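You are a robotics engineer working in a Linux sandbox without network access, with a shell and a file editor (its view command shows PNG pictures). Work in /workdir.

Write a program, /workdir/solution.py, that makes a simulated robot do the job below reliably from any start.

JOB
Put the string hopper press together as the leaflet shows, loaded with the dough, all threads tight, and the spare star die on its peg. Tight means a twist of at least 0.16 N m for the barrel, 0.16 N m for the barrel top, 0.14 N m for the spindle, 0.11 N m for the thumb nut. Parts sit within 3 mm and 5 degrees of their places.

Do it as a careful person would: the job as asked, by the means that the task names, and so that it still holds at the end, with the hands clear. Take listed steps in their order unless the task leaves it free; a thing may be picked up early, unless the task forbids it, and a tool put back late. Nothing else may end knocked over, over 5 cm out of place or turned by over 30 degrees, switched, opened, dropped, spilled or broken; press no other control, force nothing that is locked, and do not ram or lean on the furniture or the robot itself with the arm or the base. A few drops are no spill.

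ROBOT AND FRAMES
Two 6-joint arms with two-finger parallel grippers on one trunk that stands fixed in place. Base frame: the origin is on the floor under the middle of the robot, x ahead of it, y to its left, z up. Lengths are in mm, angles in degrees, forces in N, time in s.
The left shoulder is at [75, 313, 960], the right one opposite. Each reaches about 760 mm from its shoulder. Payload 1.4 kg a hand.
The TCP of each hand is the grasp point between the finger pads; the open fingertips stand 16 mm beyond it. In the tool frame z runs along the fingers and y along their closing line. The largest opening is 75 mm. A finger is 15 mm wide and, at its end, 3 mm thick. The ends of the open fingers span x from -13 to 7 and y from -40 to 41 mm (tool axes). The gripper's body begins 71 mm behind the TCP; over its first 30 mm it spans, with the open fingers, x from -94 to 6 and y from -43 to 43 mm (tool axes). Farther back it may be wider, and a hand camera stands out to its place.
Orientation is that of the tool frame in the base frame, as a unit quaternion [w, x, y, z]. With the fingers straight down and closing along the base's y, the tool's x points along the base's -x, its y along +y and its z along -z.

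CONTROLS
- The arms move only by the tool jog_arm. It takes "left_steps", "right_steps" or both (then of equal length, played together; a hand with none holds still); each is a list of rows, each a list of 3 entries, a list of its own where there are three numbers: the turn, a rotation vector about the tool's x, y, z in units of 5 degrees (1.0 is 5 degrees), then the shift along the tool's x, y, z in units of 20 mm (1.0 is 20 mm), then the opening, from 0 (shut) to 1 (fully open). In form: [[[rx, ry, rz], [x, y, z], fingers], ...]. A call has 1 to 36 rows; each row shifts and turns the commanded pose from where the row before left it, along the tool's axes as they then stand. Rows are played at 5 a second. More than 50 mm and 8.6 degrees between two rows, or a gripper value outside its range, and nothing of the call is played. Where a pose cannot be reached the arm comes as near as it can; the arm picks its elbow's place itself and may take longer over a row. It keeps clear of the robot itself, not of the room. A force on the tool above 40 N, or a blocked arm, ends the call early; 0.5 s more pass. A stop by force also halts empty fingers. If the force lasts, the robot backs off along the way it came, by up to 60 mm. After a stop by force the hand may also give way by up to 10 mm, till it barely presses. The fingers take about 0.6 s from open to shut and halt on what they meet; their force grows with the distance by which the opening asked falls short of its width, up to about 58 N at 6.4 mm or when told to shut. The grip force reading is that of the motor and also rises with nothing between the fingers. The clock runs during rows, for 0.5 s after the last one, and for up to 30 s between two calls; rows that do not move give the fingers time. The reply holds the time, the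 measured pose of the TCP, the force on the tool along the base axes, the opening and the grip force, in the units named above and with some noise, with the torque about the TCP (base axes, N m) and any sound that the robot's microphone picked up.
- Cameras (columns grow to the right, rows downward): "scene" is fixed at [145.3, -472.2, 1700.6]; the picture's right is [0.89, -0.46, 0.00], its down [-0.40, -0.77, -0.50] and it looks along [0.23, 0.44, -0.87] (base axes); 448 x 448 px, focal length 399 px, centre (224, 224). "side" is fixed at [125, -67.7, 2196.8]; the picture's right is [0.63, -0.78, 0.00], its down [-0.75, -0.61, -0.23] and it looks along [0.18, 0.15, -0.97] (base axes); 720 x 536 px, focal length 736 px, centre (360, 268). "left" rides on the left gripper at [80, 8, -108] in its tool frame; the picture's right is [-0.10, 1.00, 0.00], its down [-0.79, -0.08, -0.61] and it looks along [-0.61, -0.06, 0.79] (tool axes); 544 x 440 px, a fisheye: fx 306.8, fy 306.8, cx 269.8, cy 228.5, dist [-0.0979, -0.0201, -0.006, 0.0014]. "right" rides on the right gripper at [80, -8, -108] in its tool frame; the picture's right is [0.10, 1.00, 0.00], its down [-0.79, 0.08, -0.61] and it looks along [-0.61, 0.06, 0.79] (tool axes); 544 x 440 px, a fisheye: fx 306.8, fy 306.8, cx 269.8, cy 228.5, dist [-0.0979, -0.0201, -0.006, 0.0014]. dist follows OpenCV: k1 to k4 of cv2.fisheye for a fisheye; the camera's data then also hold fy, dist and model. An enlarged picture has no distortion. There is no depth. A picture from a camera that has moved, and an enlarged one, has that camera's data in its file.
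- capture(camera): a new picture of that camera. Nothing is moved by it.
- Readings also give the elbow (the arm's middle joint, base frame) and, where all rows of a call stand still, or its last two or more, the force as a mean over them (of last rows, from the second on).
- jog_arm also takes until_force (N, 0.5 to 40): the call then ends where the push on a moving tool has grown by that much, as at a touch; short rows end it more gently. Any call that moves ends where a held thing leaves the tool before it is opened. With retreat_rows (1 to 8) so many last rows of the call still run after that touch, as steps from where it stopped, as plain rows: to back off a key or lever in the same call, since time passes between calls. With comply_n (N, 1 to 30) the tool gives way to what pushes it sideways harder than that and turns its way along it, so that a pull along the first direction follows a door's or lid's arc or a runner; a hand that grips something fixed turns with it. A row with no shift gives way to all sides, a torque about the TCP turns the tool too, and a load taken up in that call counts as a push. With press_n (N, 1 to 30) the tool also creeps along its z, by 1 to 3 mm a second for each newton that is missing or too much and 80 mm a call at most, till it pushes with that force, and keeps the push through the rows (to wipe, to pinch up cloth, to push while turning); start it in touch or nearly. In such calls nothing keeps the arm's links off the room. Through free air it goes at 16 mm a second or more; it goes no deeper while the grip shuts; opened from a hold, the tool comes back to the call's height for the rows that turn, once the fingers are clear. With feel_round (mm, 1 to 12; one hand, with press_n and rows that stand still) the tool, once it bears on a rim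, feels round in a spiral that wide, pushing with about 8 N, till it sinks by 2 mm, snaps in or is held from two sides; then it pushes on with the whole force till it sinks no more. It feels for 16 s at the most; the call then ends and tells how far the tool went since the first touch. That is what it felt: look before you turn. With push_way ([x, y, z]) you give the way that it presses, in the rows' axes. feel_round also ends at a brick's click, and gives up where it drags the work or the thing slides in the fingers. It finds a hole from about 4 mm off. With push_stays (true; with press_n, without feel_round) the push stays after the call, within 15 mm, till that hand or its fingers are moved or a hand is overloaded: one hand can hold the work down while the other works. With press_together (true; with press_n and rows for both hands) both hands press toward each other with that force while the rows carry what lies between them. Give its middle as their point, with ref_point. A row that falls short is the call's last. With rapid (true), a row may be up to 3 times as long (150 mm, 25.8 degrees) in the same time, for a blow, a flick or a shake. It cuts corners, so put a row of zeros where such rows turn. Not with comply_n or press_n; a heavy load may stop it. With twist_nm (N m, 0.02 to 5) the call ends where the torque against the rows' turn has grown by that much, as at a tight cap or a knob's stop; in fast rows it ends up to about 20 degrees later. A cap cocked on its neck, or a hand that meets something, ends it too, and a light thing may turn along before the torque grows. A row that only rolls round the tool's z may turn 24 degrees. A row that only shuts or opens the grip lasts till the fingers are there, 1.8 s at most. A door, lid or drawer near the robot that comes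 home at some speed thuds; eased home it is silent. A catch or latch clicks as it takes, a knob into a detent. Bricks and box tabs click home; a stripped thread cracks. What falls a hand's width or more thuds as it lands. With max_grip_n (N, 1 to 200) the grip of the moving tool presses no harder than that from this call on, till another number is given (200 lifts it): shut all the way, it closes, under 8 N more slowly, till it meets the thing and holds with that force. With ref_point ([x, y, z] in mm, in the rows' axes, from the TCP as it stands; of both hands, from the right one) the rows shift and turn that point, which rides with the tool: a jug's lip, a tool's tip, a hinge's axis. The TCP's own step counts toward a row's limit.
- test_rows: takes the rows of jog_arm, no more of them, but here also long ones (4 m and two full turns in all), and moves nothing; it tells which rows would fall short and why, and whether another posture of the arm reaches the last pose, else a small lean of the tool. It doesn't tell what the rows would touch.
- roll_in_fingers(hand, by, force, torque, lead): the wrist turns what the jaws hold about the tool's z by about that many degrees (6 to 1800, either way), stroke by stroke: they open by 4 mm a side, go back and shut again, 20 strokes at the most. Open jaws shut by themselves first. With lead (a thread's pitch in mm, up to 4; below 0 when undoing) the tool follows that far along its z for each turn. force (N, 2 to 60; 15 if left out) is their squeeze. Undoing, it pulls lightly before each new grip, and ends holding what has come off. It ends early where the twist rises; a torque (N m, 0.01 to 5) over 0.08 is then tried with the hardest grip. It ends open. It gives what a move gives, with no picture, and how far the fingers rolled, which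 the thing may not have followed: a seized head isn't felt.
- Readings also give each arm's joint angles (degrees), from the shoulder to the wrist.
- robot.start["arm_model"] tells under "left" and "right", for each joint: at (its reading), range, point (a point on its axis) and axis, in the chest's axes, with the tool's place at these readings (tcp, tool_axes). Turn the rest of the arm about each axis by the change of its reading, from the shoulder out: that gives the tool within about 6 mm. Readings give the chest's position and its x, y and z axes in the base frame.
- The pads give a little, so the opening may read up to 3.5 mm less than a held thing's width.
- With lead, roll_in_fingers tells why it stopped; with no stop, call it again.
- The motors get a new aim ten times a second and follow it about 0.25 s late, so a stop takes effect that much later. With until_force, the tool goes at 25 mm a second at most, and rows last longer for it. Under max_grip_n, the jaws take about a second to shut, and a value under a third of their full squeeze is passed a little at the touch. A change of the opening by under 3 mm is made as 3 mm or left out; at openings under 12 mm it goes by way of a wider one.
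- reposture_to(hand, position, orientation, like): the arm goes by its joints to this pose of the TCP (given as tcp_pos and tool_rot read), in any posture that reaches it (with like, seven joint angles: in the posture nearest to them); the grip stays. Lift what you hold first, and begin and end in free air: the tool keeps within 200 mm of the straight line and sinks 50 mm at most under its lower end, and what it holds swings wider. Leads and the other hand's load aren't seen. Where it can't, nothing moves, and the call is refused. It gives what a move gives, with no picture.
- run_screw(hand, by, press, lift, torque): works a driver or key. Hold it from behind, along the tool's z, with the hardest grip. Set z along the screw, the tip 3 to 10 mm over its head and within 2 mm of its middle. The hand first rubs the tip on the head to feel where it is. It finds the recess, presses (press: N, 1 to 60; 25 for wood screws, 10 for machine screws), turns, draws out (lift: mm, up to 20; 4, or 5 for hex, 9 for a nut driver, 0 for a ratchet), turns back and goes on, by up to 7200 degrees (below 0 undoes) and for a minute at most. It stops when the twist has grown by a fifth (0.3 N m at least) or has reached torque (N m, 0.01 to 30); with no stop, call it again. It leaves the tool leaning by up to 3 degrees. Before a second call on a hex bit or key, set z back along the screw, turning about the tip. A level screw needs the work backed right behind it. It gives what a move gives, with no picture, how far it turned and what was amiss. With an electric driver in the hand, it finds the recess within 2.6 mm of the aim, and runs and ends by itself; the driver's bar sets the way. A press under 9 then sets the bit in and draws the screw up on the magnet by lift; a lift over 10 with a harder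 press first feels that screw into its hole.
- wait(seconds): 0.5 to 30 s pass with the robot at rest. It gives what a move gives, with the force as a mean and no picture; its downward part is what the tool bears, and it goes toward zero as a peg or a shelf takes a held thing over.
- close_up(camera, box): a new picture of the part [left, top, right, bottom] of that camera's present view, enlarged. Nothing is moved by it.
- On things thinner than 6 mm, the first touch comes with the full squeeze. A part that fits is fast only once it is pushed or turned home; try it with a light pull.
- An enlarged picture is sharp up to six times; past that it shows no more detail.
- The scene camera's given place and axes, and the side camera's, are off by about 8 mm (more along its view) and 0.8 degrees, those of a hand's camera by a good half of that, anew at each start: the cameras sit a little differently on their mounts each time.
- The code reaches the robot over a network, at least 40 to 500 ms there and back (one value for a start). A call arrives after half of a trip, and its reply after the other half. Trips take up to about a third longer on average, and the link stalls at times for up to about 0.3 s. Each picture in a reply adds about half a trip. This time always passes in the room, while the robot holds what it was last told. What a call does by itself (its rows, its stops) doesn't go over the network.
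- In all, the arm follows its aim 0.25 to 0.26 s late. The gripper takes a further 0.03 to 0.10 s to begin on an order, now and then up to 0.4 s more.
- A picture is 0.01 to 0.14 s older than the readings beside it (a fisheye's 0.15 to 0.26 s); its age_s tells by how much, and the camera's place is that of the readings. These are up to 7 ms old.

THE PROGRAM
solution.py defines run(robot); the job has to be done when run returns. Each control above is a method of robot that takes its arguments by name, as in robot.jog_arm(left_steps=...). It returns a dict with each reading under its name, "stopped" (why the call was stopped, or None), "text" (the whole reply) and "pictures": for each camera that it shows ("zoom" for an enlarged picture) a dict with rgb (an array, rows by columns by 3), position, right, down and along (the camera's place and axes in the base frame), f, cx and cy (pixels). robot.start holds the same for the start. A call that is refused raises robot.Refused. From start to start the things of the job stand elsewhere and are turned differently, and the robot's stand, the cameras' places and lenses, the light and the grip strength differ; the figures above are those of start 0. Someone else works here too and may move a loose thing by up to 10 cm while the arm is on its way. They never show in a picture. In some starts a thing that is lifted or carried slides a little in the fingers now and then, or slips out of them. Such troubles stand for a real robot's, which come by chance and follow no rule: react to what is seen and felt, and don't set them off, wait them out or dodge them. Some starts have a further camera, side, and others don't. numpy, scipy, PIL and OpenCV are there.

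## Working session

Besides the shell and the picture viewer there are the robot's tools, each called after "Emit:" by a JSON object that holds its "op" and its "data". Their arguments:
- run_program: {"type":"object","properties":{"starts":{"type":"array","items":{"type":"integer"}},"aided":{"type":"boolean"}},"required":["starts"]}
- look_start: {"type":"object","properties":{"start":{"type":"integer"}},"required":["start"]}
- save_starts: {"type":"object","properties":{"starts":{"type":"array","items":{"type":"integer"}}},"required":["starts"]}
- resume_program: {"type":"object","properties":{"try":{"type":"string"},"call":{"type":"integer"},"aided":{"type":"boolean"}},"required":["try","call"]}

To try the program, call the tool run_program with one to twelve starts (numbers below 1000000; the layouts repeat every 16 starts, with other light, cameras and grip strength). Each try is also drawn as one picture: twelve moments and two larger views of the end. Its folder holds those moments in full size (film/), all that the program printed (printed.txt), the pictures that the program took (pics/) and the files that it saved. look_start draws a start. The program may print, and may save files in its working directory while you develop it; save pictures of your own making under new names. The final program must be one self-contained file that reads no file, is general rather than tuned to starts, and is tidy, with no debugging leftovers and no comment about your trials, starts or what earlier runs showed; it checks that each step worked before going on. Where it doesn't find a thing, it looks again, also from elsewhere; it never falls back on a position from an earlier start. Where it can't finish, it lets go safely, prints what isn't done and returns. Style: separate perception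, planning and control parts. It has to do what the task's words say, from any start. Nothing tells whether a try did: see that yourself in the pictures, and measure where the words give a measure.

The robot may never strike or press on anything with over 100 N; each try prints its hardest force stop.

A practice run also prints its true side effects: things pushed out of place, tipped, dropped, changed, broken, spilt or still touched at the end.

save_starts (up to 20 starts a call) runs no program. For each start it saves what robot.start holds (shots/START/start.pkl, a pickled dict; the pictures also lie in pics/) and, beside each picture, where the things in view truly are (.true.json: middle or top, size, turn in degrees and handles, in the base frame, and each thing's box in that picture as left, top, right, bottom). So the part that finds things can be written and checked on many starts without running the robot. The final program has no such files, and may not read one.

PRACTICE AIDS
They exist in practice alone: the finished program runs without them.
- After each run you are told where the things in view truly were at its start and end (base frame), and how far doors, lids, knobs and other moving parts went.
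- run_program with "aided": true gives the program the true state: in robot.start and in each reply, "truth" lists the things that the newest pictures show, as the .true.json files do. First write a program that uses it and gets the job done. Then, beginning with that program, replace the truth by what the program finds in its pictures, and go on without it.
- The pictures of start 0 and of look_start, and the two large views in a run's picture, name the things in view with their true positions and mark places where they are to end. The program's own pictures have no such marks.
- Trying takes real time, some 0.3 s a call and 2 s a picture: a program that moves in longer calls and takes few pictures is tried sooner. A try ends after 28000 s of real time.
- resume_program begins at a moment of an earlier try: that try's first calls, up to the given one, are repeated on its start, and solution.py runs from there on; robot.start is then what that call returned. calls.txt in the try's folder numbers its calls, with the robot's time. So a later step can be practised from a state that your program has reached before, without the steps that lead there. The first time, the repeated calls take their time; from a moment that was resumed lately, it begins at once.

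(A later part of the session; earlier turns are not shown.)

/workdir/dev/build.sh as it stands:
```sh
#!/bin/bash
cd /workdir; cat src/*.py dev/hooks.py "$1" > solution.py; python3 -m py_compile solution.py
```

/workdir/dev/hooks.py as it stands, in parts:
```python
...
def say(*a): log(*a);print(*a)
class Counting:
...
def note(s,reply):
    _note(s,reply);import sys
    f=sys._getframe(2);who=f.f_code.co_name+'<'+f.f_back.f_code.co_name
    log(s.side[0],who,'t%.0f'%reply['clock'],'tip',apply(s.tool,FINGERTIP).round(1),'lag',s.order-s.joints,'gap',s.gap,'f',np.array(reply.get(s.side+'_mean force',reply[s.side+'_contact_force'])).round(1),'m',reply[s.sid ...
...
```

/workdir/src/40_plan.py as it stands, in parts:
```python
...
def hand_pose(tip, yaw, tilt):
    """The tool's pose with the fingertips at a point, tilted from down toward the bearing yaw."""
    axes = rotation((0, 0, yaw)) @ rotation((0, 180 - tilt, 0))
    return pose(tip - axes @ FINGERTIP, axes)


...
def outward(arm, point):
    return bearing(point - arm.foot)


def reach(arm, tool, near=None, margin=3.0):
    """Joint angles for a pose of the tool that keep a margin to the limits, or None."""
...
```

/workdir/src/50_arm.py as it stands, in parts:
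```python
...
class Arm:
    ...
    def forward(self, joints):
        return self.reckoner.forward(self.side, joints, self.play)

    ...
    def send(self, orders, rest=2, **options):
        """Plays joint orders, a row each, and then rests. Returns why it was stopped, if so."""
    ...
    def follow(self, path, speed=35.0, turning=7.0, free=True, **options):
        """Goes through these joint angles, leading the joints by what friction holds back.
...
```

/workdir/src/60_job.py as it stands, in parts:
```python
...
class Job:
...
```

Emit:
{"op": "resume_program", "data": {"try": "014_start0", "call": 45, "aided": true}}

```text
start 0: the program ran to its end; ended at 172 s after 56 calls; force stops 0; side effects: none; picture: runs/015_start0/film.png
truly, at the start (base frame, mm): press stand middle [520.0, 114.0, 761.0], turned 172.0 degrees; brass die middle [444.0, 320.0, 735.0], turned -93.0 degrees; star die middle [449.0, 424.0, 735.0], turned -93.0 degrees; dough roll middle [569.0, 418.0, 751.0], turned -93.0 degrees; piston middle [403.0, -112.0, 736.0], turned -83.0 degrees; cross handle middle [483.0, -152.0, 731.0], turned -83.0 degrees; barrel middle [556.0, -93.0, 765.0], turned -83.0 degrees; barrel top middle [590.0, 335.0, 742.0], turned -64.0 degrees; spindle middle [569.0, -197.0, 769.0], turned -83.0 degrees; thumb nut middle [416.0, -216.0, 736.0], turned -83.0 degrees; yellow t-shirt middle [532.0, 700.0, 742.0], its own corners (two of the hem, then the upper outer ends) [[481.0, 676.0, 723.0], [536.0, 706.0, 722.0], [565.0, 638.0, 721.0], [488.0, 815.0, 721.0]], the middle of its top edge [578.0, 735.0, 722.0], 22% lying open; parts tray middle [512.0, 376.0, 727.0], turned -93.0 degrees; parts tray middle [484.0, -162.0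, 733.0], turned -83.0 degrees
truly, at the end (base frame, mm): press stand middle [395.0, 57.0, 761.0], turned 179.0 degrees; brass die middle [375.0, 54.0, 803.0], turned -136.0 degrees; star die middle [458.0, 56.0, 741.0], turned -142.0 degrees; dough roll middle [569.0, 418.0, 751.0], turned -93.0 degrees; piston middle [403.0, -112.0, 736.0], turned -83.0 degrees; cross handle middle [483.0, -152.0, 731.0], turned -83.0 degrees; barrel middle [556.0, -93.0, 765.0], turned -83.0 degrees; barrel top middle [590.0, 335.0, 742.0], turned -64.0 degrees; spindle middle [569.0, -197.0, 769.0], turned -83.0 degrees; thumb nut middle [416.0, -216.0, 736.0], turned -83.0 degrees; parts tray middle [512.0, 376.0, 727.0], turned -93.0 degrees; parts tray middle [484.0, -162.0, 733.0], turned -83.0 degrees; yellow t-shirt middle [532.0, 700.0, 742.0], its own corners (two of the hem, then the upper outer ends) [[481.0, 676.0, 723.0], [536.0, 706.0, 722.0], [565.0, 638.0, 721.0], [488.0, 815.0, 721.0]], the middle of its top edge [578.0, 735.0, 722.0], 22% lying open
star die h 4.727917741248916 hold [-0.46  0.03 13.72] [ 0.4  0.3 -0. ] off [ 1.98 -1.38  4.73]
off [-0.08  0.17 -9.57] [ 0.9   1.05 -0.  ]
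TRUE star die off [-1.09  0.12] z [20. 23.] yaw 39.0 tilt 0
brass die h 8.811381241768913 hold [ 0.51 -0.03 13.24] [ 0.32  0.04 -0.  ] off [ 2.67 -2.18  8.81]
off [ 2.45 -1.98  3.69] [ 0.76  0.56 -0.  ]
TRUE brass die off [ 5.   -3.44] z [75. 90.] yaw 45.0 tilt 13
CHECKPOINT dies 101 real 139s
```

```bash
cd /workdir && sed -n 1,75p runs/015_start0/dev.log | sed 's/ m \[.*//; s/  */ /g' | cut -c1-150
```

```text
[46] l follow<travel t95 tip [443.2 421.5 760.5] lag [-0.28 0.96 0.39 -0.59 -0.37 -0.35] gap 68.8 f [0.9 0.2 2.5]
[47] fit fix_part sup 0.97 d [-3.44 2.17 -1.75 0.32 -0.04 0. ] sd [0.09 0.03 0.13 0.14 0.14 0.01]
[48] l settle<take t96 tip [442. 422.3 760.6] lag [-0.19 0.05 0.02 -0.01 0.35 -0.46] gap 68.8 f [-1.3 -0.3 0.2]
[49] l settle<take t97 tip [439.4 425.8 761.7] lag [-0.1 0.12 0.17 -0.34 0.64 -0.37] gap 68.8 f [-5.1 -1.6 0.7]
[50] l follow<slide t99 tip [439. 425.4 730.3] lag [-0.41 0.59 0.74 -0.98 -0.51 -0.6 ] gap 68.8 f [-0.4 -0.8 2.4]
[51] l settle<take t100 tip [442.3 425.7 730.7] lag [-0.17 0. 0.13 -0.58 0.12 -0.55] gap 68.8 f [-1.1 -0.1 0.3]
[52] l settle<take t102 tip [441. 426.1 730.8] lag [-0.09 0.02 0.13 -0.07 0.62 -0.24] gap 68.8 f [-0.7 0.3 0.2]
[53] l settle<take t103 tip [438.6 425.8 730.8] lag [-0.11 0.01 0.14 -0.32 0.69 -0.22] gap 68.8 f [-3.7 -1. -0.1]
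[54] l settle<take t104 tip [438.5 426.3 730.8] lag [-0.12 0.03 0.11 -0.48 0.6 -0.33] gap 68.8 f [-3.2 -1.7 -0.4]
[55] fit fix_part sup 0.99 d [-0.03 -0.09 0.25 0.42 -0.13 0. ] sd [0.06 0.02 0.07 0.07 0.07 0.01]
[56] l set_gap<take t107 tip [438.6 426.6 730.8] lag [-0.19 0.03 0.11 -0.43 0.37 -0.26] gap 45.4 f [-0. 0. -0.1]
[57] l follow<slide t109 tip [436.4 425. 745.6] lag [-0.08 -1.2 -0.39 0.27 0.08 -0.01] gap 45.4 f [-0.7 0. -3.8]
[58] l follow<travel t113 tip [448.1 58.1 756.6] lag [-0. 0.44 0.5 -1.05 0.42 -0.55] gap 45.4 f [-4.2 2.6 2. ]
[59] fit fit_hold sup 0.99 d [ 0.08 -0.05 0.03 0.38 -0.76 -0.01] sd [0.23 0.18 0.32 0.29 0.31 2. ]
[59] fit fix_hand sup 0.99 d [-1.29 -0.98 0.03 -0.18 -0.08 -0.18] sd [0.14 0.18 0.23 0.09 0.09 0.12]
[60] l follow<slide t115 tip [453.3 55.2 749. ] lag [-0. 0.44 0.04 -0.97 -0.23 -0.52] gap 45.4 f [-6.8 4. 1.6]
[61] l settle<line_up t116 tip [452.9 54.7 749.2] lag [-0. -0.09 0.18 -0.02 -0.05 -0.22] gap 45.4 f [-4.4 2.6 0.3]
[62] l settle<line_up t117 tip [451.9 55.9 749.5] lag [ 0.05 0.02 0.04 0.17 0.32 -0.26] gap 45.4 f [-1.7 0.1 0.4]
[63] fit fit_hold sup 1.00 d [ 0.02 0. 0.01 0.05 -0.03 -0. ] sd [0.11 0.09 0.16 0.14 0.15 2. ]
[63] fit fix_hand sup 1.00 d [ 0.43 0.73 0.2 0.09 -0.14 0.07] sd [0.17 0.19 0.4 0.09 0.11 0.09]
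[64] l settle<line_up t118 tip [451.8 56. 749.4] lag [ 0.03 -0.03 0.07 0.18 0.6 -0.05] gap 45.4 f [ 3.1 -1.7 0.4]
[65] l settle<line_up t120 tip [452. 56.5 749.3] lag [ 0.06 -0.05 0.07 0.26 0.75 -0.12] gap 45.4 f [ 3. -1.9 0. ]
[66] l settle<line_up t121 tip [449.1 58.2 749.5] lag [ 0.03 -0.02 0.02 -0.38 0.78 -0.16] gap 45.4 f [-4.8 2.7 -0.3]
[67] l settle<line_up t122 tip [450.9 57.7 749.7] lag [ 0.07 -0.04 0.13 -0.72 0.83 -0.1 ] gap 45.4 f [-0.8 1.8 -0.6]
[68] l settle<line_up t123 tip [452.1 56.3 749.9] lag [-0.04 -0.08 0.26 -0.72 0.69 -0.09] gap 45.4 f [ 2.7 -1.1 -1. ]
[69] fit fit_hold sup 0.99 d [-0. -0.04 -0.07 0.02 0.04 -0. ] sd [0.11 0.09 0.16 0.14 0.15 2. ]
[69] fit fix_hand sup 0.99 d [ 0.15 -0.42 0.41 -0.01 -0.03 -0.04] sd [0.16 0.18 0.4 0.09 0.12 0.09]
[69] star die h 4.727917741248916 hold [-0.46 0.03 13.72] [ 0.4 0.3 -0. ] off [ 1.98 -1.38 4.73]
[70] l sink<run t127 tip [449.8 59. 734.5] lag [ 0.07 0.8 0.57 -0.36 0.67 -0.07] gap 45.4 f [ 1.2 -0.7 1.2]
[71] fit fit_hold sup 0.99 d [-0.06 0.07 0.09 -0.1 -0.3 -0. ] sd [0.12 0.1 0.18 0.17 0.17 2. ]
[71] fit fix_hand sup 0.95 d [-0.46 0.74 -0.53 0.08 0.03 -0.08] sd [0.28 0.26 0.46 0.1 0.12 0.1 ]
[71] off [-0.08 0.17 -9.57] [ 0.9 1.05 -0. ]
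[72] l relax<let_go t128 tip [449.9 58. 736.8] lag [ 0. 0.03 0.2 -0.55 0.23 0.04] gap 45.4 f [-6.5 4. -0.5]
[73] l set_gap<let_go t130 tip [451. 57.9 736.8] lag [ 0.04 0.05 0.19 -0.33 0.18 0.08] gap 55.4 f [-3.4 2. -0.1]
[74] l follow<slide t132 tip [451.4 57.5 767.3] lag [ 0.01 -1.45 0.98 -0.84 0.1 0.06] gap 55.4 f [ 4.5 -2.7 -2.2]
[75] fit fix_hand sup 0.85 d [-0.27 -0.46 0.85 -0.09 -0.02 0.13] sd [0.1 0.22 0.28 0.11 0.12 0.14]
[75] TRUE star die off [-1.09 0.12] z [20. 23.] yaw 39.0 tilt 0
[76] l follow<travel t136 tip [440.4 318.8 762.6] lag [-0.23 0.81 1.01 -0.88 -0.09 0.47] gap 69.5 f [ 0.5 -0.4 3. ]
[77] fit fix_part sup 0.82 d [-2.25 1.93 1.06 0.08 -0.1 -0. ] sd [0.1 0.03 0.2 0.23 0.23 0.01]
[78] l settle<take t137 tip [439.5 318.7 763.6] lag [-0.15 -0.02 0.26 -0.35 0.48 0.29] gap 69.5 f [-6.9 0.3 1. ]
[79] l settle<take t138 tip [436.3 321.5 764.4] lag [-0.17 -0.03 0.31 -0.27 0.49 0.29] gap 69.5 f [-4.5 -0.4 0.5]
[80] l follow<slide t140 tip [436.7 319.6 734.3] lag [-0.55 0.47 1.36 -1.39 -0.48 0.15] gap 69.5 f [ 0.8 -0.6 1.8]
[81] l settle<take t141 tip [436. 321.6 732.6] lag [-0.48 -0.31 1.18 -1.03 -0.47 0.09] gap 69.5 f [ 3.1 -0.9 0.3]
[82] fit fix_part sup 0.91 d [-0.34 0.29 0.65 0.12 -0.19 0. ] sd [0.07 0.02 0.11 0.14 0.13 0.01]
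[83] l set_gap<take t145 tip [434.9 321.1 730.9] lag [-0.43 -0.33 0.75 -0.59 -0.24 0.02] gap 45.7 f [ 1.2 -0.3 -0.1]
[84] l follow<slide t147 tip [434.7 319.8 745. ] lag [-0.17 -1.65 0.33 -0.09 0.06 0. ] gap 45.7 f [ 0.8 -0. -3.7]
[85] l follow<travel t150 tip [362.5 62. 804.2] lag [ 0.39 -1.37 0.42 -0.3 0.51 -0.12] gap 45.7 f [ 2. -0.9 -2.1]
[86] fit fit_hold sup 0.98 d [ 0.29 -0.23 -0.14 -0.34 -0.39 0. ] sd [0.16 0.17 0.36 0.43 0.43 2. ]
[86] fit fix_hand sup 0.96 d [ 0.22 -0.18 0.69 -0.07 -0.02 -0.04] sd [0.06 0.06 0.11 0.05 0.04 0.05]
[87] l follow<slide t152 tip [365.8 56.1 803.3] lag [ 0.31 0.38 0.23 -0.83 0.47 -0.27] gap 45.7 f [-4.6 4.1 0.6]
[88] l settle<line_up t153 tip [365.9 54.8 802.4] lag [ 0.17 0.33 0.67 -0.6 0.43 -0.34] gap 45.7 f [-2.9 2.4 1.1]
[89] l settle<line_up t154 tip [365.6 56. 803.2] lag [ 0.15 0.16 -0.07 0.19 0.73 -0.23] gap 45.7 f [-4.8 3.4 -1.2]
[90] l settle<line_up t156 tip [364.1 58.2 803.2] lag [ 0.12 0.28 0.59 -0.49 0.48 -0.2 ] gap 45.7 f [-4.2 3.9 -0.3]
[91] l settle<line_up t156 tip [364.8 56.9 803. ] lag [ 0.01 0.33 0.97 -0.55 -0.17 -0.16] gap 45.7 f [0.5 0.8 1.6]
[92] l settle<line_up t158 tip [364.5 56.8 803.8] lag [ 0.09 -0.07 0.32 -0.36 0.01 -0.21] gap 45.7 f [-3. 1.3 -0.5]
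[93] l settle<line_up t159 tip [363.7 57.6 805.4] lag [ 0.1 -0.09 0.66 -0.66 0.08 -0.09] gap 45.7 f [-5.4 4.4 -0.7]
[94] fit fit_hold sup 0.98 d [-0.12 0.07 0.1 0.18 0.14 -0. ] sd [0.08 0.09 0.18 0.21 0.23 2. ]
[94] fit fix_hand sup 0.91 d [-0.9 0.31 0.1 0.02 0.2 0.02] sd [0.08 0.05 0.1 0.03 0.05 0.07]
[94] brass die h 8.811381241768913 hold [ 0.51 -0.03 13.24] [ 0.32 0.04 -0. ] off [ 2.67 -2.18 8.81]
[95] l sink<run t162 tip [364.6 57.4 799.7] lag [ 0.04 1.23 0.68 -0.69 0.04 -0.08] gap 45.7 f [-2.8 2.2 3.9]
[96] fit fit_hold sup 1.00 d [ 0.01 0.06 0.17 0.03 0.01 -0. ] sd [0.08 0.08 0.19 0.22 0.23 2. ]
[96] fit fix_hand sup 0.91 d [ 0.72 -0.18 -0.35 -0.01 -0.04 0.02] sd [0.08 0.05 0.1 0.03 0.05 0.06]
[96] off [ 2.45 -1.98 3.69] [ 0.76 0.56 -0. ]
[97] l relax<let_go t164 tip [366.6 55.3 803.2] lag [-0.04 0.21 0.67 -0.5 -0. -0. ] gap 45.7 f [-1.5 2.6 -0.1]
[98] l set_gap<let_go t165 tip [367. 55.3 803.1] lag [ 0.05 0.05 0.94 -0.69 0.14 0.09] gap 54.7 f [-2.4 2. 0.5]
[99] l follow<slide t167 tip [369.1 54.3 830.7] lag [ 0.12 -1.52 0.43 -0.03 0.14 0.06] gap 54.7 f [-0.3 -0.2 -3.1]
[100] fit fix_hand sup 0.68 d [-0.48 0.74 0.1 0.06 0.22 0.14] sd [0.09 0.05 0.1 0.03 0.06 0.05]
[100] TRUE brass die off [ 5. -3.44] z [75. 90.] yaw 45.0 tilt 13
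[101] l follow<travel t172 tip [304.3 412.3 947.2] lag [-0.6 -1.12 1.07 -0.52 0.2 0.22] gap 54.7 f [5.3 1.5 2. ]
[101] CHECKPOINT dies 101 real 139s
```

```bash
cd /workdir && cat > dev/x4.py <<'E'
@guarded
def run(robot):
    job=Job(Counting(robot));a=job.arms['left'];rng=np.random.default_rng(0)
    def mid(q,tag):
        out=[]
        for s in (1,-1):
            a.send([q-s*4*np.array([1,1,-1,1,1,1])],rest=1);a.send(np.linspace(a.order,q,5)[1:],rest=3);out.append(q-a.joints)
        say(tag,'bias',np.mean(out,0),'fric',np.abs(out[0]-out[1])/2)
    P=[reach(a,hand_pose(np.array(p,float),outward(a,np.array(p,float))+y,t)) for p,y,t in (((330,380,930),0,10),((440,250,830),0,5),((300,150,800),30,10),((480,330,940),-30,25))]
    a.send([P[0]])
    mid(P[0],'first');mid(P[1],'P1')
    for k in range(2):
        for i in range(6):
            a.follow([P[i%4]+rng.normal(0,3,6)*[1,.3,.3,1,3,8] for i in range(i,i+2)],free=False)
        a.send([P[0]]);mid(P[0],'walked')
    a.send([P[1]]);mid(P[1],'P1')
    T=a.chain.forward(P[0])[0];q=Rotation.from_matrix(T[:3,:3]).as_quat()
    a.send([P[0]])
    r=job.robot.reposture_to(hand='left',position=T[:3,3].tolist(),orientation=[q[3],*q[:3]]);a.order=P[0];a.note(r);say('rep',P[0]-a.joints)
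    for i in range(4): a.send([P[i]]);mid(P[i],'P%d'%i)
    r=job.robot.test_rows(left_steps=[[[0,0,0],[0,0,0],1],[[0,0,0],[0,0,30],1]]);say(r['text'][-400:])
E
dev/build.sh dev/x4.py
```

```text
(no output)
```

Emit:
{"op": "run_program", "data": {"starts": [4], "aided": true}}

```text
start 4: the program ran to its end; ended at 127 s after 59 calls; force stops 0; side effects: none; picture: runs/016_start4/film.png
truly, at the start (base frame, mm): press stand middle [437.0, 146.0, 761.0], turned 25.0 degrees; brass die middle [367.0, 351.0, 735.0], turned -89.0 degrees; star die middle [366.0, 456.0, 735.0], turned -89.0 degrees; dough roll middle [430.0, 410.0, 751.0], turned -108.0 degrees; piston middle [365.0, -53.0, 736.0], turned -90.0 degrees; cross handle middle [440.0, -104.0, 731.0], turned -90.0 degrees; barrel middle [520.0, -54.0, 765.0], turned -90.0 degrees; barrel top middle [526.0, 357.0, 742.0], turned -63.0 degrees; spindle middle [519.0, -159.0, 769.0], turned -90.0 degrees; thumb nut middle [364.0, -158.0, 736.0], turned -90.0 degrees; parts tray middle [439.0, -114.0, 733.0], turned -90.0 degrees; parts tray middle [431.0, 412.0, 727.0], turned -89.0 degrees
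truly, at the end (base frame, mm): press stand middle [437.0, 146.0, 761.0], turned 25.0 degrees; brass die middle [367.0, 351.0, 735.0], turned -89.0 degrees; star die middle [366.0, 456.0, 735.0], turned -89.0 degrees; dough roll middle [430.0, 410.0, 751.0], turned -108.0 degrees; piston middle [365.0, -53.0, 736.0], turned -90.0 degrees; cross handle middle [440.0, -104.0, 731.0], turned -90.0 degrees; barrel middle [520.0, -54.0, 765.0], turned -90.0 degrees; barrel top middle [526.0, 357.0, 742.0], turned -63.0 degrees; spindle middle [519.0, -159.0, 769.0], turned -90.0 degrees; thumb nut middle [364.0, -158.0, 736.0], turned -90.0 degrees; parts tray middle [431.0, 412.0, 727.0], turned -89.0 degrees; parts tray middle [439.0, -114.0, 733.0], turned -90.0 degrees; leaflet middle [771.0, 58.0, 853.0], turned -98.0 degrees
first bias [ 0.04 -0.05 -0.02 -0.09  0.1   0.  ] fric [0.4  0.76 0.71 0.59 0.45 0.35]
P1 bias [ 0.1  -0.   -0.2   0.09  0.15 -0.01] fric [0.2  0.62 0.19 0.22 0.33 0.36]
walked bias [-0.03  0.14 -0.18  0.12  0.07 -0.01] fric [0.25 0.76 0.76 0.67 0.26 0.27]
walked bias [-0.03  0.08  0.01 -0.36  0.02 -0.04] fric [0.21 0.69 0.67 0.64 0.25 0.18]
P1 bias [-0.04  0.05 -0.23  0.06  0.14 -0.16] fric [0.33 0.89 0.39 0.27 0.44 0.48]
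rep [-0.3  -0.53  0.32  0.46 -0.28  0.04]
P0 bias [ 0.05 -0.1  -0.18  0.18  0.05  0.03] fric [0.26 0.56 0.54 0.46 0.36 0.35]
P1 bias [ 0.05 -0.16 -0.04 -0.03  0.04  0.12] fric [0.29 0.97 0.78 0.59 0.45 0.62]
P2 bias [-0.06  0.02 -0.09  0.02 -0.04  0.05] fric [0.23 0.63 0.27 0.25 0.38 0.4 ]
P3 bias [ 0.03  0.05 -0.13 -0.02 -0.07  0.11] fric [0.28 0.72 0.61 0.58 0.44 0.58]
left hand would fall short: row 2 (row 2: the arm is stretched; short by 185.0 mm and 0.0 degrees; no clear posture reaches the last pose from here)
```

```bash
cd /workdir; ls; wc -l src/*.py dev/*.py
```

```text
__pycache__
dev
pics
runs
shots
solution.py
src
start0
    17 src/00_head.py
   303 src/10_geometry.py
   134 src/20_models.py
    41 src/25_chain.py
   241 src/30_fit.py
    84 src/32_search.py
    84 src/34_reckon.py
   120 src/36_world.py
   199 src/40_plan.py
   188 src/50_arm.py
   225 src/60_job.py
    17 dev/core.py
    17 dev/e1.py
    27 dev/e2.py
    18 dev/e3.py
    31 dev/e4.py
    11 dev/e5.py
    30 dev/e6.py
    17 dev/e7.py
    60 dev/f1.py
    72 dev/hooks.py
    26 dev/k1.py
    33 dev/k2.py
    16 dev/k3.py
    33 dev/kin0.py
    24 dev/leaf.py
    48 dev/lib0.py
    16 dev/meas.py
    15 dev/mont.py
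    23 dev/s1.py
    51 dev/s2.py
    35 dev/shapefit.py
    14 dev/t.py
    14 dev/t1.py
    11 dev/truth.py
     8 dev/x1.py
    12 dev/x2.py
     9 dev/x3.py
    21 dev/x4.py
  2345 total
```

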